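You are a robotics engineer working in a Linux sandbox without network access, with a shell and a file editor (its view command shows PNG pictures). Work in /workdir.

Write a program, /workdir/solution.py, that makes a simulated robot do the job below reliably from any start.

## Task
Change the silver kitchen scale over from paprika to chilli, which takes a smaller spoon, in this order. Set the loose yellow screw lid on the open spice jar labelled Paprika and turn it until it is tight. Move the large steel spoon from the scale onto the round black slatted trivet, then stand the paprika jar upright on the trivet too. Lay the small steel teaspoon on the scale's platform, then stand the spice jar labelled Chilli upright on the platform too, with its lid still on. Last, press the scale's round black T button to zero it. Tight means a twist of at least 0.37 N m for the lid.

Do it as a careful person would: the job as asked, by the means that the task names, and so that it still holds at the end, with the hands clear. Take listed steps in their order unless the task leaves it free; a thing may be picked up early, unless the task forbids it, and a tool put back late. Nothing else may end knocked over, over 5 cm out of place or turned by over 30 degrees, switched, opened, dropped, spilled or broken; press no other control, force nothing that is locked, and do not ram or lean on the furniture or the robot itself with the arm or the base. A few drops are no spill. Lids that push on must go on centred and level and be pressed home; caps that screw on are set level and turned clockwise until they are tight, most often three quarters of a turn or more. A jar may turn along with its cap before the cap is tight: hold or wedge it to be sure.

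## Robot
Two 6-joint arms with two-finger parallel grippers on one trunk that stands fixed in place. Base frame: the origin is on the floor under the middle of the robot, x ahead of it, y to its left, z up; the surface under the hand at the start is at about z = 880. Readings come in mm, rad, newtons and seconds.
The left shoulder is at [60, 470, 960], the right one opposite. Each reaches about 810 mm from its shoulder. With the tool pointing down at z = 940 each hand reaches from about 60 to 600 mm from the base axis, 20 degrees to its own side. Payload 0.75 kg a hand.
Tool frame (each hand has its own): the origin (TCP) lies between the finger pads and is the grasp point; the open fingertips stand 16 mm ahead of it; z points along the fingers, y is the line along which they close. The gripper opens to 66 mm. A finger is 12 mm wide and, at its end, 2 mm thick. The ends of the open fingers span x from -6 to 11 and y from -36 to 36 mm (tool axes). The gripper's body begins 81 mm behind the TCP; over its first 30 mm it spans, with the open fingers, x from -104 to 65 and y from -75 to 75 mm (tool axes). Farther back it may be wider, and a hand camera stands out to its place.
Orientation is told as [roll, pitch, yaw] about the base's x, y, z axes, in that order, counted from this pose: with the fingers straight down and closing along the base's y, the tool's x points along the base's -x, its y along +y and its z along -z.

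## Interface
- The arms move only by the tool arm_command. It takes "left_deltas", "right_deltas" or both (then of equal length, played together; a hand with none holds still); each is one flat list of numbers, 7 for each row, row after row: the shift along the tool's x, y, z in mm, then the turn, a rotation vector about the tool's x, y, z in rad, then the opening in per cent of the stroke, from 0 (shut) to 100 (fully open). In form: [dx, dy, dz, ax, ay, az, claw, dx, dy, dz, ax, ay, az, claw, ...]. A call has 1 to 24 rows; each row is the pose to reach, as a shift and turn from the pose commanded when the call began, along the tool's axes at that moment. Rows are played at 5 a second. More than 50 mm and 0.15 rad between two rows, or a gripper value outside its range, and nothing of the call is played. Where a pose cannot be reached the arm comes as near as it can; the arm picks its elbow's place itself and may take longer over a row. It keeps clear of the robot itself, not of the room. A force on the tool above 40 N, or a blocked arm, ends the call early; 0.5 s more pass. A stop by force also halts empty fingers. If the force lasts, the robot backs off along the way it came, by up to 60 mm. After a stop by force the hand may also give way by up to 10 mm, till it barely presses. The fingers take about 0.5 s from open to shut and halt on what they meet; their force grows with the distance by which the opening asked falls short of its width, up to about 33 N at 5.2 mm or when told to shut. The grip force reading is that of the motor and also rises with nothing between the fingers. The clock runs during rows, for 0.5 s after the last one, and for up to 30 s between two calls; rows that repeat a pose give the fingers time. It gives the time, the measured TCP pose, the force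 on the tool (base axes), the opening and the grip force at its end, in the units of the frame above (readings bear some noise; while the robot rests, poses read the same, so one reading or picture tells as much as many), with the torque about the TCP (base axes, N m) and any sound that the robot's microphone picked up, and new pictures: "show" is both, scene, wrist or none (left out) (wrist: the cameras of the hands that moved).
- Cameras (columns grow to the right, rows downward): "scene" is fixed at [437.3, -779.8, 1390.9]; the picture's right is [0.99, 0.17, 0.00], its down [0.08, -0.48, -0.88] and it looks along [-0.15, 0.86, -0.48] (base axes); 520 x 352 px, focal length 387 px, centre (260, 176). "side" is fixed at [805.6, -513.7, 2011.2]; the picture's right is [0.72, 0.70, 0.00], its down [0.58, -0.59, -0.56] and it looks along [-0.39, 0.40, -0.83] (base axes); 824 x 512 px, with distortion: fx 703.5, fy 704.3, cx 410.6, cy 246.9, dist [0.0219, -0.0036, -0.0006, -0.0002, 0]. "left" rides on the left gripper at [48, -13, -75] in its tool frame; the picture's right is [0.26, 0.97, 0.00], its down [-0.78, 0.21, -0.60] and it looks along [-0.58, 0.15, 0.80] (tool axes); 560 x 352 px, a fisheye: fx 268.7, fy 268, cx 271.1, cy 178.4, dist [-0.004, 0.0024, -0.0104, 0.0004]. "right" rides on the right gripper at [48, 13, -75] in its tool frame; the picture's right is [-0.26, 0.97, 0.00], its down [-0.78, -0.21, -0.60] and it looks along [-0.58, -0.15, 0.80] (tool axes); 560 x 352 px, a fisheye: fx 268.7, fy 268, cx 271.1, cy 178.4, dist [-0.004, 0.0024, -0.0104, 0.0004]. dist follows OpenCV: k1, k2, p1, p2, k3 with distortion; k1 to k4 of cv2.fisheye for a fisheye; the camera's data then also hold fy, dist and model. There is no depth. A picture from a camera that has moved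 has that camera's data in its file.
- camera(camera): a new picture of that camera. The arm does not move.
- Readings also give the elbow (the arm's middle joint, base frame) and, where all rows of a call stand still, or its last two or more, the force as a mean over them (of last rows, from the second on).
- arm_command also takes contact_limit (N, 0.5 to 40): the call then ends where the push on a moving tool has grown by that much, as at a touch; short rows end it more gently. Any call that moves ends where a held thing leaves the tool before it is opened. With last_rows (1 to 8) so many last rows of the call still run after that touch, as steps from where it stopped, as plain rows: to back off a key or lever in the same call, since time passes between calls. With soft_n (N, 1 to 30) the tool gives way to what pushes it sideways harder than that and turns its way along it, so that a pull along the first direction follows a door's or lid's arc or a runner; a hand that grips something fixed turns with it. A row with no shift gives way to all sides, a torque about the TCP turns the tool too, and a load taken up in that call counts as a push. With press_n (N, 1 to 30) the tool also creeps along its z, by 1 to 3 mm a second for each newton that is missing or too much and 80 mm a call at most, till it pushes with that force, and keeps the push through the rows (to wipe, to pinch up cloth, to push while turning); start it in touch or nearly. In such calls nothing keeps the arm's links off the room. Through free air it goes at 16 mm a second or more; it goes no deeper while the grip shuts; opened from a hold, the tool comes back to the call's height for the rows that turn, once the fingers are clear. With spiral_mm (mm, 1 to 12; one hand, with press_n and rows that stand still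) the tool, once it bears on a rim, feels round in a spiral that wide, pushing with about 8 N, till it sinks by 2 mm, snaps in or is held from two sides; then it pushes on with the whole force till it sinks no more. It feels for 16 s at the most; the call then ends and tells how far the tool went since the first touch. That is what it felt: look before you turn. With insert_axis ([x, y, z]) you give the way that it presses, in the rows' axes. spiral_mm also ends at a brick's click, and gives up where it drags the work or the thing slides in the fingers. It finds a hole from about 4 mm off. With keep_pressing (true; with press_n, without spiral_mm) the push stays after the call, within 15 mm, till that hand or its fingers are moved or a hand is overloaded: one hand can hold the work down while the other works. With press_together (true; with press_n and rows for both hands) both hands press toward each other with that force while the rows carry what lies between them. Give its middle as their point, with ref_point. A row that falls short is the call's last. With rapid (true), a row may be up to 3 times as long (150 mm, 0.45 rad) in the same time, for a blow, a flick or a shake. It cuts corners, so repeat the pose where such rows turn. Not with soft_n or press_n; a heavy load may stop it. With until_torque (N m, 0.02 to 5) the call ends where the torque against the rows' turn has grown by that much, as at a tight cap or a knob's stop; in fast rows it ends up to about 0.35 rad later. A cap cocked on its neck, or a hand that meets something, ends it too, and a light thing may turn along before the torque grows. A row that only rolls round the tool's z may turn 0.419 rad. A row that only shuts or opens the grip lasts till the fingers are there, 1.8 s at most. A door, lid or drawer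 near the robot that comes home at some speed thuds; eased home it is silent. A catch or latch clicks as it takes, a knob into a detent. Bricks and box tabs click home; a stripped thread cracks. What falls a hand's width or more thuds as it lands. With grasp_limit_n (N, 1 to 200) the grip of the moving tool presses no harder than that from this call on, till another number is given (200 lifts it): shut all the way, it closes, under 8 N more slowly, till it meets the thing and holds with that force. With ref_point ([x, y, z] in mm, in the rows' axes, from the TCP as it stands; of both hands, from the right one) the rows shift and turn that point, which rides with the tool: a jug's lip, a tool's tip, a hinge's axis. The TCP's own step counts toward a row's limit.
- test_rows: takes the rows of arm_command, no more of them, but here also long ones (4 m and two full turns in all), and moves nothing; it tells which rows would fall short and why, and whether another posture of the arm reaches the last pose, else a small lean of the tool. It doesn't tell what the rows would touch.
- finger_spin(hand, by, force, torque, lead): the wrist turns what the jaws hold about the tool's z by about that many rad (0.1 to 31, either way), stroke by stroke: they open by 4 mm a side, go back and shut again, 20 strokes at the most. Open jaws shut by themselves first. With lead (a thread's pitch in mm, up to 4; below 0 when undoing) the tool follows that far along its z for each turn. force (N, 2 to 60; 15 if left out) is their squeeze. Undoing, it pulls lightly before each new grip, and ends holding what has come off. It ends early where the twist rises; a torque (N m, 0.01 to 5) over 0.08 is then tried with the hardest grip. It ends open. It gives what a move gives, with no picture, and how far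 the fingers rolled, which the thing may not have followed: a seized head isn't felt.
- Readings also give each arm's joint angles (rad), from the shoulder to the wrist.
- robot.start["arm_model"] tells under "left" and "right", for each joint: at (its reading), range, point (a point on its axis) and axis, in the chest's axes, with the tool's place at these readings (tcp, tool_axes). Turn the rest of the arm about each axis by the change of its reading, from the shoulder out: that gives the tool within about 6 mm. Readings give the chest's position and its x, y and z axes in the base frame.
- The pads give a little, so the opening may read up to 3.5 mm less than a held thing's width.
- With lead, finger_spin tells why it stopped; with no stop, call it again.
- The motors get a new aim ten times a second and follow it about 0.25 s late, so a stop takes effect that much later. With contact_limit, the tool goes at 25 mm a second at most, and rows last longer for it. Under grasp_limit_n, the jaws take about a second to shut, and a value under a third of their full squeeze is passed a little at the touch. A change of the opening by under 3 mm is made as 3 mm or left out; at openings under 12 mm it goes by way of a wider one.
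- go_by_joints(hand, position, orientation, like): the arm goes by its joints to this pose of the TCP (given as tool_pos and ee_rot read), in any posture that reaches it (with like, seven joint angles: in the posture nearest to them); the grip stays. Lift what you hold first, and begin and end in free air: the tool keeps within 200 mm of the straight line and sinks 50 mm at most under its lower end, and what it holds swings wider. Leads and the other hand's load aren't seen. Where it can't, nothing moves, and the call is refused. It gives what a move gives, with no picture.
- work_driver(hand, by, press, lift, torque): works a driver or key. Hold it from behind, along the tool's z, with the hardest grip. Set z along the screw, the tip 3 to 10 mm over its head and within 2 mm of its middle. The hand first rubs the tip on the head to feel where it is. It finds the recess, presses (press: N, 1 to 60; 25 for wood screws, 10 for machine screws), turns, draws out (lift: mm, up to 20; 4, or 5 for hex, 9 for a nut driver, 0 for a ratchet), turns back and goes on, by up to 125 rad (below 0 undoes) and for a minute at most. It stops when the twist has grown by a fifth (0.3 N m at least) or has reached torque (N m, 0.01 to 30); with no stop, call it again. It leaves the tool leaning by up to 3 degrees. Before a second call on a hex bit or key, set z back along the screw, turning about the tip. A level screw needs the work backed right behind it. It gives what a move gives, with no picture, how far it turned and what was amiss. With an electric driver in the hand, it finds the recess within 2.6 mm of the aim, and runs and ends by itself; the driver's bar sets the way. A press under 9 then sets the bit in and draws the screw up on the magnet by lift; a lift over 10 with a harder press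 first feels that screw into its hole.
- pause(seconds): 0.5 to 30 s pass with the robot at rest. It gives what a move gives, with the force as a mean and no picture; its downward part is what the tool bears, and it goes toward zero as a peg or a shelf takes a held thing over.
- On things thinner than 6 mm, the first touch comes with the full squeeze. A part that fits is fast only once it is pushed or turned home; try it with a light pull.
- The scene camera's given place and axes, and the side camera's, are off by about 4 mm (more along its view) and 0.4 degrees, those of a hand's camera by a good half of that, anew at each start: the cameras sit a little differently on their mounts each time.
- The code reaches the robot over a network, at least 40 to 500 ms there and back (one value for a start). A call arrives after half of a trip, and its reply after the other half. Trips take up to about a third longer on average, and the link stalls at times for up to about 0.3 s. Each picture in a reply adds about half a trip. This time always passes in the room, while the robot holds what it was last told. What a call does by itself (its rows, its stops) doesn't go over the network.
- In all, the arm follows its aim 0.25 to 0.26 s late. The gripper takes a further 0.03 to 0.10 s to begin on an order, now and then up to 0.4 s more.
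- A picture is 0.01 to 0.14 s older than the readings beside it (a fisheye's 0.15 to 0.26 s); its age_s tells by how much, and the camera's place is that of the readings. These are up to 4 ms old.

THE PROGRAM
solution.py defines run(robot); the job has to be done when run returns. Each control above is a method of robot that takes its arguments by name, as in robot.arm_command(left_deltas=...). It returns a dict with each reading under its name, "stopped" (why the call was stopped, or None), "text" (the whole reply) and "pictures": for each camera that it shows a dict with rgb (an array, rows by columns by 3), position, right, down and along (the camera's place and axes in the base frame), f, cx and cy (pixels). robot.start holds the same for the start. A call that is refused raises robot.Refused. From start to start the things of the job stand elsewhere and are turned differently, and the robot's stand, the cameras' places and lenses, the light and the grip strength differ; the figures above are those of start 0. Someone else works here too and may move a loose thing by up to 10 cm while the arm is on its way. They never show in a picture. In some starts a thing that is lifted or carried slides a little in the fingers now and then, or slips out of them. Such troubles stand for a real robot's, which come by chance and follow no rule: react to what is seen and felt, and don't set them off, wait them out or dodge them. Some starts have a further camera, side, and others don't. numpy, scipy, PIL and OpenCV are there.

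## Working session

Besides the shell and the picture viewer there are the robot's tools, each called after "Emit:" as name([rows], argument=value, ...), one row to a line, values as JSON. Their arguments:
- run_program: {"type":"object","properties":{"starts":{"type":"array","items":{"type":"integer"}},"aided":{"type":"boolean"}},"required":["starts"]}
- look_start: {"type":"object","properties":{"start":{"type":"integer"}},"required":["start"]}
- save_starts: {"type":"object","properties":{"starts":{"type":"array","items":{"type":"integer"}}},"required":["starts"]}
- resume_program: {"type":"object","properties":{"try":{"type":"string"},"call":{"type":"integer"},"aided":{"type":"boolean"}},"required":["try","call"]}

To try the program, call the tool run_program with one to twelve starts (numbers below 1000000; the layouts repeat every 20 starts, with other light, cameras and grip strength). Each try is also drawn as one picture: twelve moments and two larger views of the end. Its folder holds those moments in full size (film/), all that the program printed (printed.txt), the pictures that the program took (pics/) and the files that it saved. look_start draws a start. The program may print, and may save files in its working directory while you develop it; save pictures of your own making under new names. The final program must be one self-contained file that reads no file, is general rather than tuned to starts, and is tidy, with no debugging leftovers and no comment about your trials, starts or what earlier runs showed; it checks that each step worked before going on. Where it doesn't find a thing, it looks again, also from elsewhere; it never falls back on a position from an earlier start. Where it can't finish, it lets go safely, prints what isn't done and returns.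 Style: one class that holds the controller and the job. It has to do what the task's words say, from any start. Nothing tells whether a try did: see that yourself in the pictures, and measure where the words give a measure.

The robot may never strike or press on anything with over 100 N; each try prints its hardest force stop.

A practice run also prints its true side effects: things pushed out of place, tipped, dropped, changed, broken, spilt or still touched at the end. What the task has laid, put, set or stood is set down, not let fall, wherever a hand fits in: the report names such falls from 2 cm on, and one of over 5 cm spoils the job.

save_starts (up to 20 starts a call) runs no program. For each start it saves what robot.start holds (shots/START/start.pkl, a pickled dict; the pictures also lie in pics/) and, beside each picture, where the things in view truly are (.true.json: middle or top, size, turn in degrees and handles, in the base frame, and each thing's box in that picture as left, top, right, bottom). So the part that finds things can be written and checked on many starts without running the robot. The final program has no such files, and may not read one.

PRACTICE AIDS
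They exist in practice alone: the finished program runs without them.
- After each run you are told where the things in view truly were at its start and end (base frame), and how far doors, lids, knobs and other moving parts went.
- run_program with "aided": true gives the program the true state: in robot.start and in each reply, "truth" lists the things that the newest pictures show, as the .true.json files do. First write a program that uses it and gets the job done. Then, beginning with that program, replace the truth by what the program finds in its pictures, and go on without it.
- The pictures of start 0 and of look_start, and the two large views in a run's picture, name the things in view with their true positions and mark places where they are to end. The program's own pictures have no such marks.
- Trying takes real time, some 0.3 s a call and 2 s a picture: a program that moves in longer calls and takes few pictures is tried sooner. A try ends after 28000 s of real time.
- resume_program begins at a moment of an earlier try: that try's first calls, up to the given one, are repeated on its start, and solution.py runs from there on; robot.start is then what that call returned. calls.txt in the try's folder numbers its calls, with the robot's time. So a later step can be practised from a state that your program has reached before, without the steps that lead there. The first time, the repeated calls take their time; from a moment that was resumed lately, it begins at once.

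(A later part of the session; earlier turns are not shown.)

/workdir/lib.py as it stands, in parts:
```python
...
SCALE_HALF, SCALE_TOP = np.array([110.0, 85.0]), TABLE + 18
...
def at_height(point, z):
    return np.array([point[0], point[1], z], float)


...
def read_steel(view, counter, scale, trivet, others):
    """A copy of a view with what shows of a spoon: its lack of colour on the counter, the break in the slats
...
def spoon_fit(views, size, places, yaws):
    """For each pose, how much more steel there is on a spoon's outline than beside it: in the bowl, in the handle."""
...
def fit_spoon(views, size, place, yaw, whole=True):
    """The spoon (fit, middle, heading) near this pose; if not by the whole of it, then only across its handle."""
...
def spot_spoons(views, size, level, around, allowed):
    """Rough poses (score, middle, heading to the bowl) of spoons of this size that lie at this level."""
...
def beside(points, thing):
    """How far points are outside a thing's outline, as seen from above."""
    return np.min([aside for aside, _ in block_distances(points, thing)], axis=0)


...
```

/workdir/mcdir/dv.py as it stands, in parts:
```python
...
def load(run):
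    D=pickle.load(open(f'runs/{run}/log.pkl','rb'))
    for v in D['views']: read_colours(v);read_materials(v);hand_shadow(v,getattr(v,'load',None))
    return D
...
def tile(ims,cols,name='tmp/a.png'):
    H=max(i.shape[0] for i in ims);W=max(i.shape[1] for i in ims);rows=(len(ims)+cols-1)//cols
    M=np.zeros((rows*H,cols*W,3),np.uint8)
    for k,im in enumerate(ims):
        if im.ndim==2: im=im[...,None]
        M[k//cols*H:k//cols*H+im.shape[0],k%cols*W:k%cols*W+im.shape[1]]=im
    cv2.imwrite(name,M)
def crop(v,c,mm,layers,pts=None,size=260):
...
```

Emit:
run_program(starts=[512,513,514,515,516,517,518,519,505,508])

```text
start 512: the program ran to its end; ended at 531 s after 273 calls; force stops 0; side effects: none; picture: runs/034_start512/film.png
truly, at the start (base frame, mm): spice jar middle [422.0, 176.0, 948.0], turned -49.0 degrees; spoon middle [430.0, 250.0, 907.0], turned 0.0 degrees; trivet middle [400.0, -220.0, 889.0], turned -90.0 degrees; teaspoon middle [240.0, 188.0, 887.0], turned -111.0 degrees; kitchen scale pan top [438.0, 200.0, 898.0], turned -90.0 degrees; spice jar middle [271.0, -54.0, 930.0], turned 18.0 degrees; kitchen scale tare button middle [334.0, 145.0, 899.0], slid to -0.0 (shut 0.0, open 2.0); lid middle [271.0, -54.0, 974.0], turned 18.0 degrees; kitchen scale middle [420.0, 200.0, 889.0], turned -90.0 degrees; lid middle [280.0, 70.0, 889.0], turned -90.0 degrees; steel stone dish middle [555.0, 440.0, 895.0], turned -90.0 degrees; pitted cherry middle [670.0, -16.0, 916.0], turned 37.0 degrees
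truly, at the end (base frame, mm): spice jar middle [412.0, -196.0, 948.0], turned -97.0 degrees; spoon middle [405.0, -240.0, 907.0], turned 2.0 degrees; trivet middle [400.0, -220.0, 889.0], turned -90.0 degrees; teaspoon middle [451.0, 211.0, 905.0], turned -46.0 degrees; kitchen scale pan top [438.0, 200.0, 898.0], turned -90.0 degrees; spice jar middle [425.0, 183.0, 948.0], turned 48.0 degrees; kitchen scale tare button middle [334.0, 145.0, 899.0], slid to -0.0 (shut 0.0, open 2.0); lid middle [412.0, -196.0, 993.0], turned 48.0 degrees; lid middle [425.0, 183.0, 992.0], turned 48.0 degrees; kitchen scale middle [420.0, 200.0, 889.0], turned -90.0 degrees; cherry stone middle [544.0, 436.0, 887.0], turned -43.0 degrees; cherry stone middle [543.0, 448.0, 887.0], turned -90.0 degrees; cherry stone middle [554.0, 418.0, 887.0], turned -168.0 degrees; steel stone dish middle [555.0, 440.0, 895.0], turned -90.0 degrees; cherry stone middle [554.0, 431.0, 887.0], turned 145.0 degrees; cherry stone middle [555.0, 444.0, 887.0], turned 98.0 degrees
truly, parts that move: kitchen scale tare button slides from 0 (shut) to 2 (open) mm: -0 at the start, -0 to 2 on the way, -0 at the end
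the job is done

start 513: the program ran to its end; ended at 425 s after 264 calls; force stops 0; side effects: none; picture: runs/034_start513/film.png
truly, at the start (base frame, mm): spice jar middle [431.0, 137.0, 948.0], turned 170.0 degrees; spoon middle [451.0, 254.0, 907.0], turned 12.0 degrees; trivet middle [340.0, -188.0, 889.0], turned 13.0 degrees; teaspoon middle [270.0, 200.0, 887.0], turned -90.0 degrees; kitchen scale pan top [438.0, 200.0, 898.0], turned -90.0 degrees; spice jar middle [291.0, -29.0, 930.0], turned 134.0 degrees; kitchen scale tare button middle [334.0, 145.0, 899.0], slid to -0.0 (shut 0.0, open 2.0); lid middle [291.0, -29.0, 974.0], turned 134.0 degrees; lid middle [280.0, 70.0, 889.0], turned -90.0 degrees; kitchen scale middle [420.0, 200.0, 889.0], turned -90.0 degrees; cherry stone middle [554.0, 418.0, 887.0], turned -168.0 degrees; steel stone dish middle [555.0, 440.0, 895.0], turned -90.0 degrees; pitted cherry middle [664.0, 7.0, 916.0], turned 8.0 degrees; pitted cherry middle [670.0, -16.0, 916.0], turned 37.0 degrees; pitted cherry middle [665.0, 34.0, 916.0], turned 70.0 degrees; pitted cherry middle [687.0, 30.0, 916.0], turned -64.0 degrees
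truly, at the end (base frame, mm): spice jar middle [320.0, -184.0, 948.0], turned 159.0 degrees; spoon middle [361.0, -180.0, 907.0], turned 100.0 degrees; trivet middle [340.0, -188.0, 889.0], turned 13.0 degrees; teaspoon middle [451.0, 209.0, 905.0], turned -46.0 degrees; kitchen scale pan top [438.0, 200.0, 898.0], turned -90.0 degrees; spice jar middle [418.0, 186.0, 948.0], turned 150.0 degrees; kitchen scale tare button middle [334.0, 145.0, 899.0], slid to -0.0 (shut 0.0, open 2.0); lid middle [320.0, -184.0, 993.0], turned -6.0 degrees; lid middle [418.0, 186.0, 992.0], turned 150.0 degrees; kitchen scale middle [420.0, 200.0, 889.0], turned -90.0 degrees; cherry stone middle [544.0, 436.0, 887.0], turned -43.0 degrees; cherry stone middle [543.0, 448.0, 887.0], turned -90.0 degrees; cherry stone middle [554.0, 418.0, 887.0], turned -168.0 degrees; steel stone dish middle [555.0, 440.0, 895.0], turned -90.0 degrees; cherry stone middle [554.0, 431.0, 887.0], turned 145.0 degrees; cherry stone middle [555.0, 444.0, 887.0], turned 98.0 degrees
truly, parts that move: kitchen scale tare button slides from 0 (shut) to 2 (open) mm: -0 at the start, -0 to 2 on the way, -0 at the end
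the job is done

start 514: the program ran to its end; ended at 476 s after 277 calls; force stops 0; side effects: none; picture: runs/034_start514/film.png
truly, at the start (base frame, mm): spice jar middle [435.0, 191.0, 948.0], turned 156.0 degrees; spoon middle [430.0, 300.0, 907.0], turned 0.0 degrees; trivet middle [350.0, -210.0, 889.0], turned 172.0 degrees; teaspoon middle [249.0, 254.0, 887.0], turned 109.0 degrees; kitchen scale pan top [438.0, 250.0, 898.0], turned -90.0 degrees; spice jar middle [373.0, -33.0, 930.0], turned 178.0 degrees; kitchen scale tare button middle [334.0, 195.0, 899.0], slid to -0.0 (shut 0.0, open 2.0); kitchen scale middle [420.0, 250.0, 889.0], turned -90.0 degrees; lid middle [280.0, 120.0, 889.0], turned -90.0 degrees; beef short rib middle [456.0, -667.0, 907.0], turned 10.0 degrees; lid middle [373.0, -33.0, 974.0], turned 178.0 degrees; beef short rib middle [470.0, -750.0, 907.0], turned 12.0 degrees; white enamel dish middle [470.0, -750.0, 902.0], turned -78.0 degrees; steel stone dish middle [555.0, 490.0, 895.0], turned -90.0 degrees; parsley bunch middle [700.0, -641.0, 1077.0], turned -90.0 degrees; lime middle [664.0, -421.0, 925.0], turned -90.0 degrees
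truly, at the end (base frame, mm): spice jar middle [328.0, -195.0, 948.0], turned 95.0 degrees; spoon middle [369.0, -214.0, 907.0], turned -98.0 degrees; trivet middle [350.0, -210.0, 889.0], turned 172.0 degrees; teaspoon middle [407.0, 264.0, 905.0], turned 134.0 degrees; kitchen scale pan top [438.0, 250.0, 898.0], turned -90.0 degrees; spice jar middle [454.0, 270.0, 948.0], turned -152.0 degrees; kitchen scale tare button middle [334.0, 195.0, 899.0], slid to -0.0 (shut 0.0, open 2.0); lid middle [328.0, -195.0, 993.0], turned 1.0 degrees; lid middle [454.0, 270.0, 992.0], turned -152.0 degrees; kitchen scale middle [420.0, 250.0, 889.0], turned -90.0 degrees; steel stone dish middle [555.0, 490.0, 895.0], turned -90.0 degrees; beef short rib middle [456.0, -667.0, 907.0], turned 10.0 degrees; lime middle [650.0, -344.0, 924.0], turned -87.0 degrees; lime middle [664.0, -421.0, 925.0], turned -90.0 degrees
truly, parts that move: kitchen scale tare button slides from 0 (shut) to 2 (open) mm: -0 at the start, -0 to 2 on the way, -0 at the end
the job is done

start 515: the program ran to its end; ended at 426 s after 268 calls; force stops 0; side effects: none; picture: runs/034_start515/film.png
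truly, at the start (base frame, mm): spice jar middle [374.0, 159.0, 948.0], turned 121.0 degrees; spoon middle [427.0, 233.0, 907.0], turned 8.0 degrees; trivet middle [293.0, -157.0, 889.0], turned -172.0 degrees; teaspoon middle [225.0, 171.0, 887.0], turned 86.0 degrees; kitchen scale pan top [438.0, 200.0, 898.0], turned -90.0 degrees; spice jar middle [424.0, 8.0, 930.0], turned -13.0 degrees; kitchen scale tare button middle [334.0, 145.0, 899.0], slid to -0.0 (shut 0.0, open 2.0); kitchen scale middle [420.0, 200.0, 889.0], turned -90.0 degrees; lid middle [280.0, 70.0, 889.0], turned -90.0 degrees; lid middle [424.0, 8.0, 974.0], turned -13.0 degrees; steel stone dish middle [555.0, 440.0, 895.0], turned -90.0 degrees; beef short rib middle [456.0, -717.0, 907.0], turned 10.0 degrees; lime middle [650.0, -394.0, 924.0], turned -87.0 degrees; lime middle [664.0, -471.0, 925.0], turned -90.0 degrees; pitted cherry middle [665.0, 35.0, 916.0], turned 70.0 degrees; pitted cherry middle [682.0, 57.0, 916.0], turned -13.0 degrees
truly, at the end (base frame, mm): spice jar middle [319.0, -162.0, 948.0], turned 74.0 degrees; spoon middle [276.0, -170.0, 907.0], turned -83.0 degrees; trivet middle [293.0, -157.0, 889.0], turned -172.0 degrees; teaspoon middle [420.0, 188.0, 905.0], turned 137.0 degrees; kitchen scale pan top [438.0, 200.0, 898.0], turned -90.0 degrees; spice jar middle [455.0, 211.0, 948.0], turned 2.0 degrees; kitchen scale tare button middle [334.0, 145.0, 899.0], slid to -0.0 (shut 0.0, open 2.0); lid middle [319.0, -162.0, 993.0], turned -9.0 degrees; lid middle [455.0, 211.0, 992.0], turned 2.0 degrees; kitchen scale middle [420.0, 200.0, 889.0], turned -90.0 degrees; cherry stone middle [544.0, 436.0, 887.0], turned -43.0 degrees; cherry stone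 middle [543.0, 448.0, 887.0], turned -90.0 degrees; cherry stone middle [554.0, 418.0, 887.0], turned -168.0 degrees; steel stone dish middle [555.0, 440.0, 895.0], turned -90.0 degrees; cherry stone middle [554.0, 431.0, 887.0], turned 145.0 degrees; cherry stone middle [555.0, 444.0, 887.0], turned 98.0 degrees
truly, parts that move: kitchen scale tare button slides from 0 (shut) to 2 (open) mm: -0 at the start, -0 to 2 on the way, -0 at the end
setback: the teaspoon is not properly in the hand
the job is done

start 516: the program ran to its end; ended at 501 s after 286 calls; force stops 0; side effects: none; picture: runs/034_start516/film.png
truly, at the start (base frame, mm): spice jar middle [444.0, 124.0, 948.0], turned 144.0 degrees; spoon middle [430.0, 200.0, 907.0], turned 0.0 degrees; trivet middle [355.0, -281.0, 889.0], turned 2.0 degrees; teaspoon middle [229.0, 181.0, 887.0], turned 85.0 degrees; kitchen scale pan top [438.0, 150.0, 898.0], turned -90.0 degrees; spice jar middle [239.0, -110.0, 930.0], turned 53.0 degrees; kitchen scale tare button middle [334.0, 95.0, 899.0], slid to -0.0 (shut 0.0, open 2.0); lid middle [239.0, -110.0, 974.0], turned 53.0 degrees; kitchen scale middle [420.0, 150.0, 889.0], turned -90.0 degrees; lid middle [280.0, 20.0, 889.0], turned -90.0 degrees; steel stone dish middle [555.0, 390.0, 895.0], turned -90.0 degrees; pitted cherry middle [664.0, -43.0, 916.0], turned 8.0 degrees; pitted cherry middle [670.0, -66.0, 916.0], turned 37.0 degrees; pitted cherry middle [665.0, -16.0, 916.0], turned 70.0 degrees
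truly, at the end (base frame, mm): spice jar middle [383.0, -255.0, 948.0], turned 79.0 degrees; spoon middle [335.0, -280.0, 907.0], turned 95.0 degrees; trivet middle [355.0, -281.0, 889.0], turned 2.0 degrees; teaspoon middle [422.0, 142.0, 905.0], turned 136.0 degrees; kitchen scale pan top [438.0, 150.0, 898.0], turned -90.0 degrees; spice jar middle [456.0, 169.0, 948.0], turned 98.0 degrees; kitchen scale tare button middle [334.0, 95.0, 899.0], slid to -0.0 (shut 0.0, open 2.0); lid middle [383.0, -255.0, 993.0], turned -29.0 degrees; lid middle [456.0, 169.0, 992.0], turned 98.0 degrees; kitchen scale middle [420.0, 150.0, 889.0], turned -90.0 degrees; cherry stone middle [544.0, 374.0, 887.0], turned 4.0 degrees; cherry stone middle [544.0, 386.0, 887.0], turned -43.0 degrees; cherry stone middle [543.0, 398.0, 887.0], turned -90.0 degrees; steel stone dish middle [555.0, 390.0, 895.0], turned -90.0 degrees; cherry stone middle [554.0, 368.0, 887.0], turned -168.0 degrees; cherry stone middle [554.0, 381.0, 887.0], turned 145.0 degrees
truly, parts that move: kitchen scale tare button slides from 0 (shut) to 2 (open) mm: -0 at the start, -0 to 2 on the way, -0 at the end
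the job is done

start 517: the program ran to its end; ended at 554 s after 310 calls; force stops 0; side effects: none; picture: runs/034_start517/film.png
truly, at the start (base frame, mm): spice jar middle [377.0, 133.0, 948.0], turned -8.0 degrees; spoon middle [430.0, 250.0, 907.0], turned 0.0 degrees; trivet middle [293.0, -240.0, 889.0], turned 76.0 degrees; teaspoon middle [270.0, 200.0, 887.0], turned -90.0 degrees; kitchen scale pan top [438.0, 200.0, 898.0], turned -90.0 degrees; spice jar middle [336.0, -52.0, 930.0], turned 77.0 degrees; kitchen scale tare button middle [334.0, 145.0, 899.0], slid to -0.0 (shut 0.0, open 2.0); lid middle [336.0, -52.0, 974.0], turned 77.0 degrees; lid middle [280.0, 70.0, 889.0], turned -90.0 degrees; kitchen scale middle [420.0, 200.0, 889.0], turned -90.0 degrees; steel stone dish middle [555.0, 440.0, 895.0], turned -90.0 degrees; pitted cherry middle [664.0, 7.0, 916.0], turned 8.0 degrees; pitted cherry middle [670.0, -16.0, 916.0], turned 37.0 degrees; pitted cherry middle [665.0, 34.0, 916.0], turned 70.0 degrees
truly, at the end (base frame, mm): spice jar middle [279.0, -255.0, 948.0], turned -58.0 degrees; spoon middle [305.0, -222.0, 907.0], turned -14.0 degrees; trivet middle [293.0, -240.0, 889.0], turned 76.0 degrees; teaspoon middle [453.0, 210.0, 905.0], turned -45.0 degrees; kitchen scale pan top [438.0, 200.0, 898.0], turned -90.0 degrees; spice jar middle [424.0, 185.0, 948.0], turned 92.0 degrees; kitchen scale tare button middle [334.0, 145.0, 899.0], slid to -0.0 (shut 0.0, open 2.0); lid middle [279.0, -255.0, 993.0], turned 21.0 degrees; lid middle [424.0, 185.0, 992.0], turned 92.0 degrees; kitchen scale middle [420.0, 200.0, 889.0], turned -90.0 degrees; cherry stone middle [544.0, 436.0, 887.0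], turned -43.0 degrees; cherry stone middle [543.0, 448.0, 887.0], turned -90.0 degrees; cherry stone middle [554.0, 431.0, 887.0], turned 145.0 degrees; steel stone dish middle [555.0, 440.0, 895.0], turned -90.0 degrees; cherry stone middle [555.0, 444.0, 887.0], turned 98.0 degrees; cherry stone middle [556.0, 456.0, 887.0], turned 51.0 degrees
truly, parts that move: kitchen scale tare button slides from 0 (shut) to 2 (open) mm: -0 at the start, -0 to 2 on the way, -0 at the end
setback: the large spoon is not where it was
setback: the large spoon is not where it was
the job is done

start 518: the program ran to its end; ended at 450 s after 199 calls; force stops 0; side effects: none; picture: runs/034_start518/film.png
truly, at the start (base frame, mm): spice jar middle [385.0, 209.0, 948.0], turned -153.0 degrees; spoon middle [430.0, 300.0, 907.0], turned 0.0 degrees; trivet middle [331.0, -267.0, 889.0], turned 8.0 degrees; teaspoon middle [237.0, 364.0, 887.0], turned 104.0 degrees; kitchen scale pan top [438.0, 250.0, 898.0], turned -90.0 degrees; spice jar middle [355.0, 50.0, 930.0], turned -64.0 degrees; kitchen scale tare button middle [334.0, 195.0, 899.0], slid to -0.0 (shut 0.0, open 2.0); kitchen scale middle [420.0, 250.0, 889.0], turned -90.0 degrees; lid middle [355.0, 50.0, 974.0], turned -64.0 degrees; lid middle [280.0, 120.0, 889.0], turned -90.0 degrees; cherry stone middle [544.0, 475.0, 887.0], turned 4.0 degrees; cherry stone middle [554.0, 468.0, 887.0], turned -168.0 degrees; cherry stone middle [554.0, 481.0, 887.0], turned 145.0 degrees; steel stone dish middle [555.0, 490.0, 895.0], turned -90.0 degrees; cherry stone middle [568.0, 474.0, 887.0], turned -27.0 degrees; beef short rib middle [456.0, -667.0, 907.0], turned 10.0 degrees
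truly, at the end (base frame, mm): spice jar middle [385.0, 209.0, 948.0], turned -153.0 degrees; spoon middle [430.0, 300.0, 907.0], turned 0.0 degrees; trivet middle [331.0, -267.0, 889.0], turned 8.0 degrees; teaspoon middle [237.0, 364.0, 887.0], turned 104.0 degrees; kitchen scale pan top [438.0, 250.0, 898.0], turned -90.0 degrees; spice jar middle [355.0, 50.0, 930.0], turned -64.0 degrees; kitchen scale tare button middle [334.0, 195.0, 899.0], slid to -0.0 (shut 0.0, open 2.0); kitchen scale middle [420.0, 250.0, 889.0], turned -90.0 degrees; lid middle [280.0, 120.0, 889.0], turned -90.0 degrees; lid middle [355.0, 50.0, 974.0], turned -64.0 degrees; cherry stone middle [544.0, 475.0, 887.0], turned 4.0 degrees; cherry stone middle [554.0, 468.0, 887.0], turned -168.0 degrees; cherry stone middle [554.0, 481.0, 887.0], turned 145.0 degrees; steel stone dish middle [555.0, 490.0, 895.0], turned -90.0 degrees; cherry stone middle [568.0, 474.0, 887.0], turned -27.0 degrees; beef short rib middle [456.0, -667.0, 907.0], turned 10.0 degrees
truly, parts that move: kitchen scale tare button slides from 0 (shut) to 2 (open) mm: -0 at the start, -0 to -0 on the way, -0 at the end
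setback: the large spoon is nowhere to be seen
setback: the large spoon is nowhere to be seen
setback: the large spoon is nowhere to be seen
setback: the lid has moved
setback: the lid has moved
setback: the lid has moved
setback: the lid has moved
setback: the lid has moved
setback: the lid has moved
setback: the lid has moved
setback: the lid has moved
setback: the lid has moved
setback: the lid has moved
not done: set the lid on the paprika jar; tighten the lid; move the large spoon to the trivet; stand the paprika jar on the trivet; lay the teaspoon on the scale; stand the chilli jar on the scale; zero the scale

start 519: the program ran to its end; ended at 537 s after 272 calls; force stops 0; side effects: none; picture: runs/034_start519/film.png
truly, at the start (base frame, mm): spice jar middle [433.0, 149.0, 948.0], turned 143.0 degrees; spoon middle [447.0, 262.0, 907.0], turned -2.0 degrees; trivet middle [317.0, -179.0, 889.0], turned 52.0 degrees; teaspoon middle [231.0, 204.0, 887.0], turned 76.0 degrees; kitchen scale pan top [438.0, 200.0, 898.0], turned -90.0 degrees; spice jar middle [396.0, 59.0, 930.0], turned -52.0 degrees; kitchen scale tare button middle [334.0, 145.0, 899.0], slid to -0.0 (shut 0.0, open 2.0); lid middle [396.0, 59.0, 974.0], turned -52.0 degrees; kitchen scale middle [420.0, 200.0, 889.0], turned -90.0 degrees; lid middle [280.0, 70.0, 889.0], turned -90.0 degrees; cherry stone middle [544.0, 424.0, 887.0], turned 4.0 degrees; cherry stone middle [544.0, 436.0, 887.0], turned -43.0 degrees; cherry stone middle [554.0, 431.0, 887.0], turned 145.0 degrees; steel stone dish middle [555.0, 440.0, 895.0], turned -90.0 degrees; cherry stone middle [543.0, 448.0, 887.0], turned -90.0 degrees; cherry stone middle [555.0, 444.0, 887.0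], turned 98.0 degrees
truly, at the end (base frame, mm): spice jar middle [293.0, -180.0, 948.0], turned 125.0 degrees; spoon middle [331.0, -164.0, 907.0], turned -38.0 degrees; trivet middle [317.0, -179.0, 889.0], turned 52.0 degrees; teaspoon middle [445.0, 214.0, 905.0], turned 138.0 degrees; kitchen scale pan top [439.0, 204.0, 898.0], turned -89.0 degrees; spice jar middle [406.0, 176.0, 948.0], turned -143.0 degrees; kitchen scale tare button middle [335.0, 147.0, 899.0], slid to -0.0 (shut 0.0, open 2.0); lid middle [293.0, -180.0, 993.0], turned 80.0 degrees; lid middle [406.0, 176.0, 992.0], turned -143.0 degrees; kitchen scale middle [421.0, 204.0, 889.0], turned -89.0 degrees; cherry stone middle [544.0, 424.0, 887.0], turned 4.0 degrees; cherry stone middle [544.0, 436.0, 887.0], turned -43.0 degrees; cherry stone middle [543.0, 448.0, 887.0], turned -90.0 degrees; cherry stone middle [554.0, 418.0, 887.0], turned -168.0 degrees; steel stone dish middle [555.0, 440.0, 895.0], turned -90.0 degrees; cherry stone middle [554.0, 431.0, 887.0], turned 145.0 degrees
truly, parts that move: kitchen scale tare button slides from 0 (shut) to 2 (open) mm: -0 at the start, -0 to 2 on the way, -0 at the end
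setback: the left arm stopped short: stopped in row 20 (left hand): the held thing left the tool; the commanded pose is now the measured one
the job is done

start 505: the program ran to its end; ended at 499 s after 276 calls; force stops 0; side effects: none; picture: runs/034_start505/film.png
truly, at the start (base frame, mm): spice jar middle [362.0, 177.0, 948.0], turned -35.0 degrees; spoon middle [487.0, 194.0, 907.0], turned 93.0 degrees; trivet middle [283.0, -200.0, 889.0], turned -20.0 degrees; teaspoon middle [253.0, 174.0, 887.0], turned -111.0 degrees; kitchen scale pan top [438.0, 200.0, 898.0], turned -90.0 degrees; spice jar middle [295.0, -13.0, 930.0], turned 112.0 degrees; kitchen scale tare button middle [334.0, 145.0, 899.0], slid to -0.0 (shut 0.0, open 2.0); lid middle [295.0, -13.0, 974.0], turned 112.0 degrees; lid middle [280.0, 70.0, 889.0], turned -90.0 degrees; kitchen scale middle [420.0, 200.0, 889.0], turned -90.0 degrees; steel stone dish middle [555.0, 440.0, 895.0], turned -90.0 degrees; pitted cherry middle [664.0, 7.0, 916.0], turned 8.0 degrees; pitted cherry middle [670.0, -16.0, 916.0], turned 37.0 degrees; pitted cherry middle [665.0, 34.0, 916.0], turned 70.0 degrees; pitted cherry middle [687.0, 30.0, 916.0], turned -64.0 degrees
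truly, at the end (base frame, mm): spice jar middle [265.0, -178.0, 948.0], turned 26.0 degrees; spoon middle [302.0, -201.0, 907.0], turned 70.0 degrees; trivet middle [283.0, -200.0, 889.0], turned -20.0 degrees; teaspoon middle [453.0, 209.0, 905.0], turned -45.0 degrees; kitchen scale pan top [438.0, 200.0, 898.0], turned -90.0 degrees; spice jar middle [422.0, 181.0, 948.0], turned 126.0 degrees; kitchen scale tare button middle [334.0, 145.0, 899.0], slid to -0.0 (shut 0.0, open 2.0); lid middle [265.0, -178.0, 993.0], turned 83.0 degrees; lid middle [422.0, 181.0, 992.0], turned 126.0 degrees; kitchen scale middle [420.0, 200.0, 889.0], turned -90.0 degrees; cherry stone middle [544.0, 436.0, 887.0], turned -43.0 degrees; cherry stone middle [543.0, 448.0, 887.0], turned -90.0 degrees; cherry stone middle [554.0, 418.0, 887.0], turned -168.0 degrees; steel stone dish middle [555.0, 440.0, 895.0], turned -90.0 degrees; cherry stone middle [554.0, 431.0, 887.0], turned 145.0 degrees; cherry stone middle [555.0, 444.0, 887.0], turned 98.0 degrees
truly, parts that move: kitchen scale tare button slides from 0 (shut) to 2 (open) mm: -0 at the start, -0 to 2 on the way, -0 at the end
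the job is done

start 508: the program ran to its end; ended at 454 s after 275 calls; force stops 0; side effects: none; picture: runs/034_start508/film.png
truly, at the start (base frame, mm): spice jar middle [365.0, 201.0, 948.0], turned 76.0 degrees; spoon middle [421.0, 290.0, 907.0], turned -161.0 degrees; trivet middle [291.0, -241.0, 889.0], turned 74.0 degrees; teaspoon middle [254.0, 346.0, 887.0], turned 70.0 degrees; kitchen scale pan top [438.0, 250.0, 898.0], turned -90.0 degrees; spice jar middle [302.0, -30.0, 930.0], turned 71.0 degrees; kitchen scale tare button middle [334.0, 195.0, 899.0], slid to -0.0 (shut 0.0, open 2.0); lid middle [302.0, -30.0, 974.0], turned 71.0 degrees; lid middle [280.0, 120.0, 889.0], turned -90.0 degrees; kitchen scale middle [420.0, 250.0, 889.0], turned -90.0 degrees; cherry stone middle [544.0, 475.0, 887.0], turned 4.0 degrees; cherry stone middle [544.0, 486.0, 887.0], turned -43.0 degrees; pitted cherry middle [664.0, 57.0, 916.0], turned 9.0 degrees; pitted cherry middle [670.0, 34.0, 916.0], turned 37.0 degrees; cherry stone middle [554.0, 481.0, 887.0], turned 145.0 degrees; cherry stone middle [543.0, 498.0, 887.0], turned -90.0 degrees
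truly, at the end (base frame, mm): spice jar middle [296.0, -263.0, 948.0], turned 29.0 degrees; spoon middle [300.0, -218.0, 907.0], turned -13.0 degrees; trivet middle [291.0, -241.0, 889.0], turned 74.0 degrees; teaspoon middle [425.0, 241.0, 905.0], turned 137.0 degrees; kitchen scale pan top [438.0, 250.0, 898.0], turned -90.0 degrees; spice jar middle [457.0, 267.0, 948.0], turned 102.0 degrees; kitchen scale tare button middle [334.0, 195.0, 899.0], slid to -0.0 (shut 0.0, open 2.0); lid middle [296.0, -263.0, 993.0], turned 33.0 degrees; lid middle [457.0, 267.0, 992.0], turned 102.0 degrees; kitchen scale middle [420.0, 250.0, 889.0], turned -90.0 degrees; cherry stone middle [544.0, 475.0, 887.0], turned 4.0 degrees; cherry stone middle [544.0, 486.0, 887.0], turned -43.0 degrees; cherry stone middle [543.0, 498.0, 887.0], turned -90.0 degrees; cherry stone middle [554.0, 481.0, 887.0], turned 145.0 degrees; steel stone dish middle [555.0, 490.0, 895.0], turned -90.0 degrees; cherry stone middle [555.0, 494.0, 887.0], turned 98.0 degrees
truly, parts that move: kitchen scale tare button slides from 0 (shut) to 2 (open) mm: -0 at the start, -0 to 2 on the way, -0 at the end
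setback: the right arm stopped short: stopped in row 10 (right hand): the held thing left the tool; the commanded pose is now the measured one
the job is done
```

```bash
cd /workdir && grep -v "step\|settle" runs/034_start518/notes.txt | head -90 | cut -c1-200; python3 rep.py 034 | cut -c1-260
```

```text
    see scale [7, 8, 9] ['0.75 [410.7 254.8 898. ] 1']
    see trivet [7, 8, 9] ['1.00 [ 330.6 -261.5  898. ] 10']
    see lid [7, 8, 9] ['2.48 [273.1 123.3 880. ] 0', '2.46 [273.1 123.3 880. ] 0', '2.45 [273.1 123.3 880. ] 0']
    see chilli jar [7, 8, 9] ['2.16 [348.6  53.9 880. ] 0', '2.09 [348.8  53.6 880. ] 0']
    see paprika jar [7, 8, 9] ['2.70 [375.8 213.6 898. ] 0', '2.69 [375.6 213.6 898. ] 0', '2.69 [375.8 213.5 898. ] 0']
    see large spoon [7, 8, 9] []
  look 10 right overview/find call 23 t 58.3 n 151 [ 0.2  0.2 -0.1]
  look 11 right overview/find call 25 t 61.6 n 192 [-0.2 -0.3  0.2]
  look 12 right overview/find call 28 t 69.7 n 151 [ 0.  -0.3 -0.1]
  look 13 right overview/find call 30 t 74.9 n 108 [0.  0.2 0.1]
  look 14 left overview/find call 33 t 80.8 n 173 [-0.1 -0.1  0.2]
  look 15 left overview/find call 35 t 84.3 n 160 [ 0.1  0.2 -0.3]
  look 16 left overview/find call 38 t 92.2 n 133 [-0.3 -0.1  0.3]
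  look 17 left overview/find call 40 t 97.4 n 94 [ 0.  -0.3 -0.3]
    see large spoon [15, 16, 17] []
SETBACK the large spoon is nowhere to be seen
    see scale [25, 26, 27] []
  look 28 left view_of/look_around call 62 t 151.6 n 2 [ 0.   0.1 -0.3]
    see scale [28] []
  look 29 left view_of/look_around call 64 t 156.6 n 0 [-0.2 -0.  -0. ]
    see scale [28, 29] []
    see scale [29] ['0.80 [427.5 233.3 898. ] 3']
    see trivet [25, 26, 27] ['0.75 [ 329.6 -272.3  898. ] 6']
    see lid [25, 26, 27] []
  look 30 left view_of/look_around call 66 t 163.0 n 2 [ 0.2 -0.1  0.2]
    see lid [30] ['1.67 [284.5  93.9 880. ] 0', '1.67 [284.6  93.8 880. ] 0']
    see chilli jar [25, 26, 27] []
  look 31 left view_of/look_around call 68 t 166.2 n 1 [ 0.  -0.1  0.1]
    see chilli jar [31] ['1.67 [358.6  29.3 880. ] 0']
    see paprika jar [25, 26, 27] []
  look 32 left view_of/look_around call 70 t 170.3 n 1 [0.3 0.2 0.2]
    see paprika jar [32] ['1.95 [393.9 194.2 898. ] 0', '1.95 [394.  194.1 898. ] 0', '1.95 [393.9 194.2 898. ] 0']
    see large spoon [25, 26, 27] []
  look 33 right overview/find call 73 t 179.5 n 9 [0.1 0.5 0. ]
  look 34 right overview/find call 75 t 182.5 n 4 [-0.1  0.5 -0.1]
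  look 35 right overview/find call 78 t 190.3 n 5 [-0.3  0.1  0.4]
  look 36 right overview/find call 80 t 195.2 n 1 [-0.1  0.1  0. ]
  look 37 left overview/find call 83 t 200.9 n 0 [-0. -0. -0.]
  look 38 left overview/find call 85 t 203.9 n 3 [ 0.3  0.2 -0. ]
  look 39 left overview/find call 88 t 211.8 n 0 [0. 0. 0.]
  look 40 left overview/find call 90 t 216.6 n 2 [-0.1  0.3  0.1]
    see large spoon [38, 39, 40] []
SETBACK the large spoon is nowhere to be seen
    see scale [48, 49, 50] []
  look 51 left view_of/look_around call 112 t 268.8 n 1 [0.3 0.  0.1]
    see scale [51] []
  look 52 left view_of/look_around call 114 t 273.2 n 1 [ 0.1 -0.2 -0.2]
    see scale [51, 52] []
    see scale [52] ['0.65 [428.6 229.8 898. ] 3']
    see trivet [48, 49, 50] ['0.73 [ 329.1 -272.2  898. ] 6']
    see lid [48, 49, 50] ['1.14 [295.5 101.9 880. ] 0']
    see chilli jar [48, 49, 50] ['1.01 [363.   30.7 880. ] 0']
    see paprika jar [48, 49, 50] ['1.03 [390.2 195.3 898. ] 0', '1.03 [390.2 195.4 898. ] 0', '1.03 [390.3 195.2 898. ] 0']
    see large spoon [48, 49, 50] []
  look 53 right overview/find call 117 t 284.9 n 15 [ 0.2  0.8 -0. ]
  look 54 right overview/find call 119 t 288.1 n 8 [-0.1  0.8 -0.3]
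  look 55 right overview/find call 122 t 295.9 n 8 [-0.5  0.3  0.3]
  look 56 right overview/find call 124 t 300.8 n 2 [0.  0.4 0.3]
  look 57 left overview/find call 127 t 306.6 n 4 [-0.2 -0.1 -0.1]
  look 58 left overview/find call 129 t 309.7 n 1 [ 0.1 -0.2  0.1]
  look 59 left overview/find call 132 t 317.5 n 0 [0. 0. 0.]
  look 60 left overview/find call 134 t 322.5 n 3 [0.1 0.2 0.2]
    see large spoon [58, 59, 60] []
SETBACK the large spoon is nowhere to be seen
    see scale [68, 69, 70] []
  look 71 left view_of/look_around call 156 t 375.5 n 1 [ 0.2  0.2 -0.1]
    see scale [71] ['0.57 [436.8 235.9 898. ] 2']
    see trivet [68, 69, 70] ['0.76 [ 329.4 -272.8  898. ] 7']
    see lid [68, 69, 70] ['1.03 [295.9 103.3 880. ] 0']
    see chilli jar [68, 69, 70] []
  look 72 left view_of/look_around call 158 t 379.8 n 1 [ 0.   0.1 -0.1]
    see chilli jar [72] ['2.56 [356.4  30.8 880. ] 0', '2.52 [356.4  30.8 880. ] 0']
    see paprika jar [68, 69, 70] []
  look 73 left view_of/look_around call 160 t 383.9 n 0 [-0.1 -0.1 -0. ]
    see paprika jar [73] ['2.40 [390.3 193.8 898. ] 0', '2.40 [390.2 193.9 898. ] 0', '2.40 [390.4 193.9 898. ] 0']
    see large spoon [68, 69, 70] ['1.23 [537.8 238.1 898. ] 102']
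    see teaspoon [68, 69, 70] ['1.46 [243.1 340.1 880. ] 109']
DONE find the things 383.9
LEG lid left [295.9 101.3 901.  270.    0. ] -> [ 391.7  192.4 1007.5  315.     0. ] 0.0s
  look 74 left pick/set_lid call 162 t 397.7 n 1 [ 0.2  0.1 -0.1]
    see lid [74] ['1.67 [278.6  99.2 880. ] 0']
SETBACK the lid has moved
LEG lid left [280.6  99.2 901.    0.    0. ] -> [ 391.7  192.4 1007.5  315.     0. ] 0.0s
  look 75 left pick/set_lid call 164 t 402.8 n 2 [0.1 0.1 0.2]
    see lid [75] ['2.24 [278.6  98.2 880. ] 0', '2.24 [278.6  98.2 880. ] 0']
  look 76 left pick/set_lid call 166 t 405.4 n 4 [0.1 0.4 0.4]
    see lid [76] ['2.30 [275.  105.2 880. ] 0', '2.30 [275.  105.2 880. ] 0']
SETBACK the lid has moved
LEG lid left [277.  105.2 901.    0.    0. ] -> [ 391.7  192.4 1007.5  315.     0. ] 0.0s
  look 77 left pick/set_lid call 168 t 408.1 n 1 [-0.1 -0.1  0. ]
== 034_start505
   seat tries 1 strokes [('270.0', '0.45'), ('285.0', '0.75')] rim ['0.95', '1.0'] weak []
   handle 0.90 0.99 1.00 | touch -0.7 -0.4 0.8 -0.1 -1.3 2.0 -1.4 1.5 0.1 -1.3 2.7 -0.6 -2.7 | gaps 38.4 41.4 41.4 41.2 41.2 8.1 7.9 42.1 5.8 41.9 | maxz 0 0 0 0 0 0 18 18 1 18 | minmatch 33
== 034_start508
     !! call 162 t 278.1 ['stopped in row 10 (right hand): the held thing left the tool; the commanded pose is now the measured one']
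   SETBACK the right arm stopped short: stopped in row 10 (right hand): the held thing left the tool; the commanded pose is now the measured one
   seat tries 1 strokes [('265.0', '0.65')] rim ['0.96', '0.96'] weak []
   handle 0.90 1.00 1.00 1.00 | touch 1.0 1.7 -0.7 -1.1 -0.7 -0.9 -0.8 2.1 -0.6 -0.8 3.8 0.0 -2.6 | gaps 38.5 42.5 7.9 7.9 7.6 41.0 6.1 41.4 | maxz 19 0 0 19 0 35 18 31 | minmatch 40
== 034_start512
   seat tries 1 strokes [('260.0', '0.59'), ('275.0', '0.71')] rim ['1.0', '0.92'] weak [('trivet', '[39]', '0.57')]
   handle 0.72 1.00 1.00 | touch 2.8 -1.0 -0.3 -1.6 3.4 -0.3 3.1 -0.5 -1.9 3.3 0.1 -2.6 | gaps 38.4 42.2 8.0 7.8 42.0 5.8 42.3 | maxz 18 0 0 18 18 18 18 | minmatch 40
== 034_start513
   seat tries 1 strokes [('260.0', '0.54'), ('275.0', '0.74')] rim ['1.0', '0.92'] weak []
   handle 0.87 0.99 1.00 | touch -1.2 1.6 0.6 0.5 5.0 -0.4 3.7 -0.5 0.2 2.8 0.0 -0.5 | gaps 38.2 42.2 7.9 7.5 42.4 5.9 41.1 | maxz 15 0 0 18 18 0 18 | minmatch 34
== 034_start514
   seat tries 1 strokes [('260.0', '0.57'), ('275.0', '0.73')] rim ['0.95', '0.88'] weak []
   handle 0.85 0.90 1.00 | touch 3.1 1.2 0.1 -0.4 10.3 -0.1 2.7 -1.1 -0.7 3.0 0.4 -2.0 | gaps 37.8 42.1 7.8 7.8 41.7 5.9 42.1 42.1 42.1 42.1 | maxz 17 0 78 0 18 0 31 0 0 0 | minmatch 28
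== 034_start515
   SETBACK the teaspoon is not properly in the hand
   seat tries 1 strokes [('260.0', '0.47'), ('280.0', '0.73')] rim ['0.97', '0.95'] weak []
   handle 0.79 0.38 0.99 | touch 1.1 -0.9 0.3 -0.6 -0.2 -0.3 -1.4 -0.3 1.1 -0.3 -2.5 | gaps 38.3 41.2 9.0 42.3 5.8 42.3 | maxz 18 0 42 19 18 30 | minmatch 50
== 034_start516
   seat tries 1 strokes [('260.0', '0.57'), ('280.0', '0.78')] rim ['1.0', '0.84'] weak []
   handle 0.83 1.00 1.00 | touch 1.6 -1.3 0.5 -1.0 4.4 -0.6 3.0 0.1 -1.5 4.1 -0.2 -2.9 | gaps 38.5 41.6 8.0 8.0 40.9 40.9 5.9 42.0 | maxz 18 0 0 18 18 0 18 31 | minmatch 45
== 034_start517
   SETBACK the large spoon is not where it was
   SETBACK the large spoon is not where it was
   seat tries 1 strokes [('260.0', '0.31'), ('275.0', '0.65')] rim ['0.96', '0.96'] weak [('large sp', '[38]', ']')]
   handle 0.73 0.10 0.79 0.96 0.99 | touch 3.3 1.8 0.8 -0.0 1.9 -0.4 3.4 -0.3 2.4 -1.7 -0.6 2.0 -0.7 -1.5 | gaps 38.6 42.0 8.3 7.6 8.0 41.2 5.9 41.2 | maxz 13 0 0 0 10 35 0 18 | minmatch 14
== 034_start518
   SETBACK the large spoon is nowhere to be seen
   SETBACK the large spoon is nowhere to be seen
   SETBACK the large spoon is nowhere to be seen
   SETBACK the lid has moved
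   SETBACK the lid has moved
   SETBACK the lid has moved
   SETBACK the lid has moved
   SETBACK the lid has moved
   SETBACK the lid has moved
   SETBACK the lid has moved
   SETBACK the lid has moved
   SETBACK the lid has moved
   SETBACK the lid has moved
   seat tries -1 strokes [] rim [] weak [('large sp', '[7, 8, 9]', ']'), ('large sp', '[15, 16, 17]', ']'), ('scale', '[25, 26, 27]', ']'), ('scale', '[28]', ']'), ('scale', '[28, 29]', ']'), ('lid', '[25, 26, 27]', ']'), ('chilli j', '[25, 26, 27]', ']'), ('p
   handle | touch | gaps | maxz | minmatch 0
== 034_start519
     !! call 224 t 451.4 ['stopped in row 20 (left hand): the held thing left the tool; the commanded pose is now the measured one']
   SETBACK the left arm stopped short: stopped in row 20 (left hand): the held thing left the tool; the commanded pose is now the measured one
   seat tries 1 strokes [('265.0', '0.46'), ('280.0', '0.72')] rim ['0.84', '0.88'] weak []
   handle 0.79 1.00 0.98 | touch 1.9 0.1 -1.0 -0.6 1.4 -1.4 3.8 0.9 -1.1 1.8 -2.4 | gaps 38.1 42.0 42.0 8.1 7.8 41.4 41.4 6.2 42.0 37.5 | maxz 103 0 0 78 0 35 0 18 0 4 | minmatch 39
```

```bash
cd /workdir && python3 - <<'E'
from dv import *
D=load('034_start518');V=D['views']
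tile([cv2.resize(v.rgb[:,:,::-1],None,fx=.7,fy=.7) for v in V[:12]],3)
for v in V[:10]: print(v.index,v.arm.hand,np.round(v.usual,2),v.wood.mean().round(2),v.residue[:3],np.degrees(v.residue[3:]))
for h,a in D['arms'].items(): print(h,np.degrees(a.calibration[:9]),a.calibration[9:12],a.calibration[15],a.camera_place)
E
```

```text
0 left [0.3 0.5 5.2] 0.45 [-0.5 -0.2  0.2] [ 0. -0.  0.]
1 right [0.3 0.5 5. ] 0.35 [-0.1  0.3  0.1] [0.1 0.  0. ]
2 right [0.3 0.5 4.9] 0.4 [ 0.1  0.1 -0.1] [0. 0. 0.]
3 right [0.3 0.5 5. ] 0.47 [-0.2  0.1  0.1] [-0.2 -0.1 -0. ]
4 right [0.3 0.5 4.9] 0.38 [ 0.2 -0.4 -0. ] [ 0. -0. -0.]
5 right [0.3 0.4 5. ] 0.27 [-0.   0.1 -0.1] [ 0.1 -0.1  0.1]
6 left [0.3 0.5 5.2] 0.41 [-0.  -0.3  0.1] [-0.   0.1 -0.1]
7 left [0.4 0.6 5.1] 0.47 [ 0.3  0.1 -0.1] [0.1 0.  0. ]
8 left [0.4 0.5 5.2] 0.32 [-0.1 -0.   0.1] [ 0.1 -0.   0. ]
9 left [0.4 0.5 5.2] 0.34 [ 0.2  0.2 -0.2] [-0.1 -0.1 -0. ]
left [-0.  -0.2  0.6 -0.  -0.5  0.   0.1 -0.   0. ] [-0.2 -0.  -0.1] 2.2832205017355367 [ 44.6 -14.2 -69.9]
right [-0.1 -0.1  0.1  0.  -0.1 -0.1  0.1 -0.1 -0. ] [0.  0.2 0. ] -0.27396286137204806 [ 43.1   8.8 -69.4]
```

View /workdir/tmp/a.png

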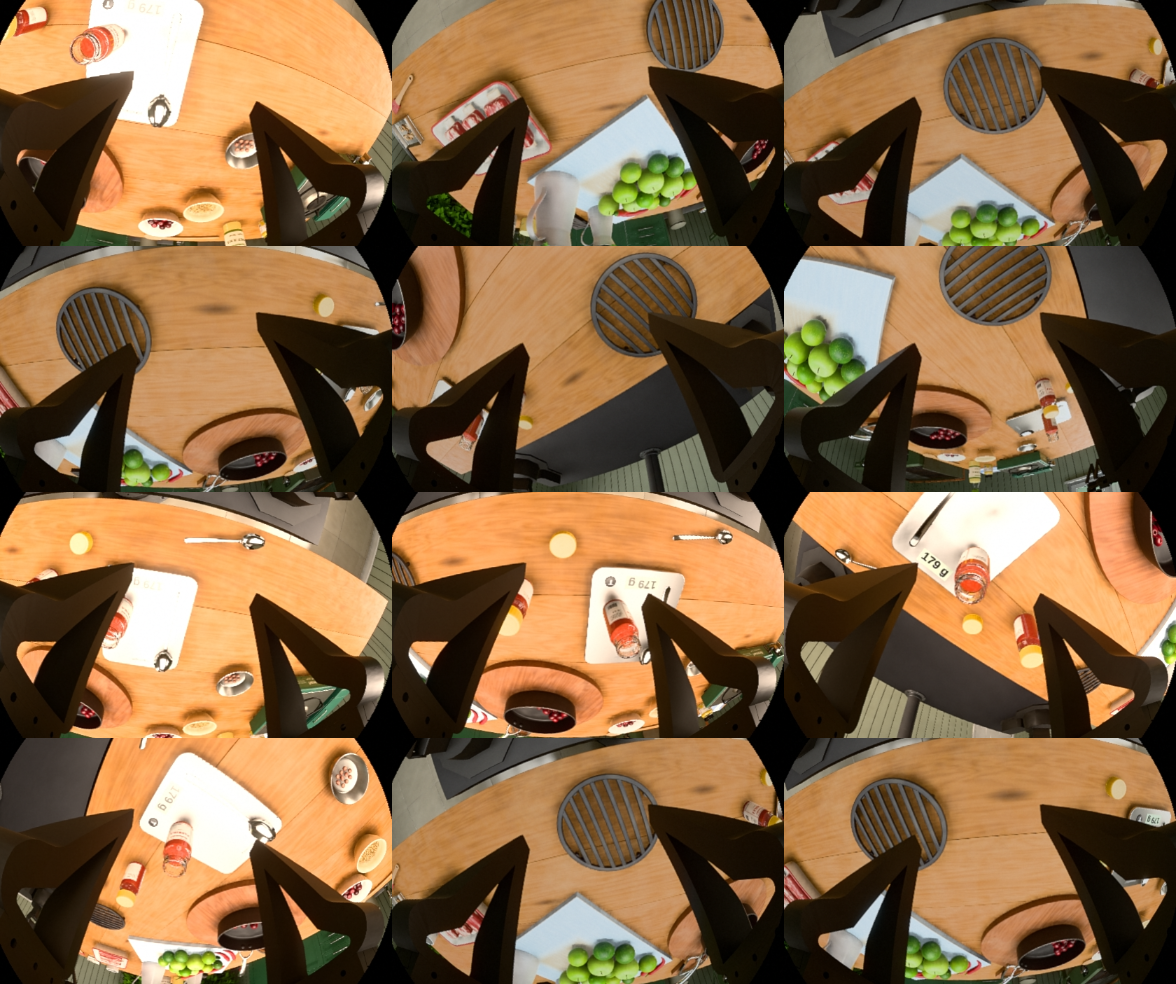

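```bash
cd /workdir && cat > t60.py <<'E'
from dv import *
D=load('034_start518');V=D['views'];T=V[10].things
cnt,cl,sc,tr=T[:4];oth=[t for t in T[4:] if t.place is not None]
print([(t.name,t.place) for t in T])
vs=[read_steel(v,cnt,sc,tr,oth) for v in V[:18]]
p=np.array([420.,305,898]);y=0.02
f,p,y=fit_spoon([vs[k] for k in (0,6,7,8,9)],1.0,p,y);print(f,p,y)
ims=[]
for k,v in enumerate(vs):
    b,h=spoon_fit([v],1.0,p[None],np.array([y]));print(k,v.arm.hand,b.round(2),'%.2f %.2f'%(b[0],h[0]),'%.0f'%np.linalg.norm(v.place-p),'%.2f'%fit_spoon([v],1.0,p,y)[0])
    if k in(0,6,7,8,9,14,16,17): ims.append(crop(v,p,120,[v.rgb,np.where(v.clear>0,v.steel,np.nan)],size=280))
tile(ims,4)
for g in (vs[:10],vs[10:]):
    for s,pl,yaw in spot_spoons(g,1.0,SCALE_TOP,None,lambda grid:beside(grid,sc)<0): print('%.2f'%s,pl,np.degrees(yaw).round(),fit_spoon(g,1.0,at_height(pl,898),yaw))
E
python3 t60.py
```

```text
[('counter', array([196.,   0., 880.])), ('back of the counter', array([525. ,   5.7, 905. ])), ('scale', array([410.7, 254.8, 898. ])), ('trivet', array([ 330.6, -261.5,  898. ])), ('lid', array([273.1, 123.3, 880. ])), ('chilli jar', array([348.6,  53.9, 880. ])), ('paprika jar', array([375.8, 213.6, 898. ])), ('large spoon', None), ('teaspoon', None)]
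0.17301647969216943 [423.3 304.6 898. ] 0.016160275645612288
0 left [0.7] 0.72 0.06 296 0.22
1 right [0.] 0.00 0.00 846 0.00
2 right [0.] 0.00 0.00 679 0.00
3 right [0.] 0.00 0.00 537 0.00
4 right [0.] 0.00 0.00 617 0.00
5 right [0.2] 0.19 0.00 740 0.16
6 left [0.4] 0.37 0.04 366 0.19
7 left [0.] 0.02 0.18 383 0.15
8 left [0.] 0.00 0.62 277 0.03
9 left [0.5] 0.52 0.05 317 0.17
10 right [0.] 0.00 0.00 678 0.00
11 right [0.] 0.00 0.00 540 0.00
12 right [0.] 0.00 0.00 627 0.00
13 right [0.2] 0.17 0.00 747 0.16
14 left [0.3] 0.34 0.09 365 0.24
15 left [0.] 0.00 0.31 387 0.02
16 left [0.] 0.00 0.62 280 0.03
17 left [0.6] 0.61 0.04 311 0.18
0.47 [422.5 305.  908. ] 0.0 (np.float64(0.16491031665824435), array([423.1, 304.6, 898. ]), np.float64(0.015358897417550033))
0.33 [425. 330. 908.] -24.0 (np.float64(0.10075613763399965), array([439.2, 331.8, 898. ]), np.float64(-0.49567350756638984))
0.33 [442.5 260.  908. ] 48.0 (np.float64(0.21652099265269553), array([439.5, 256.7, 898. ]), np.float64(0.8377580409572785))
0.51 [420. 305. 908.] 0.0 (np.float64(0.18594456131646614), array([422.1, 304.6, 898. ]), np.float64(-0.007679448708775016))
0.33 [442.5 260.  908. ] 48.0 (np.float64(0.23535502394356572), array([437.8, 254.1, 898. ]), np.float64(0.830078592248503))
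0.33 [425.  327.5 908. ] -24.0 (np.float64(0.07977148292517876), array([430.4, 330.3, 898. ]), np.float64(-0.48031461014883936))
```

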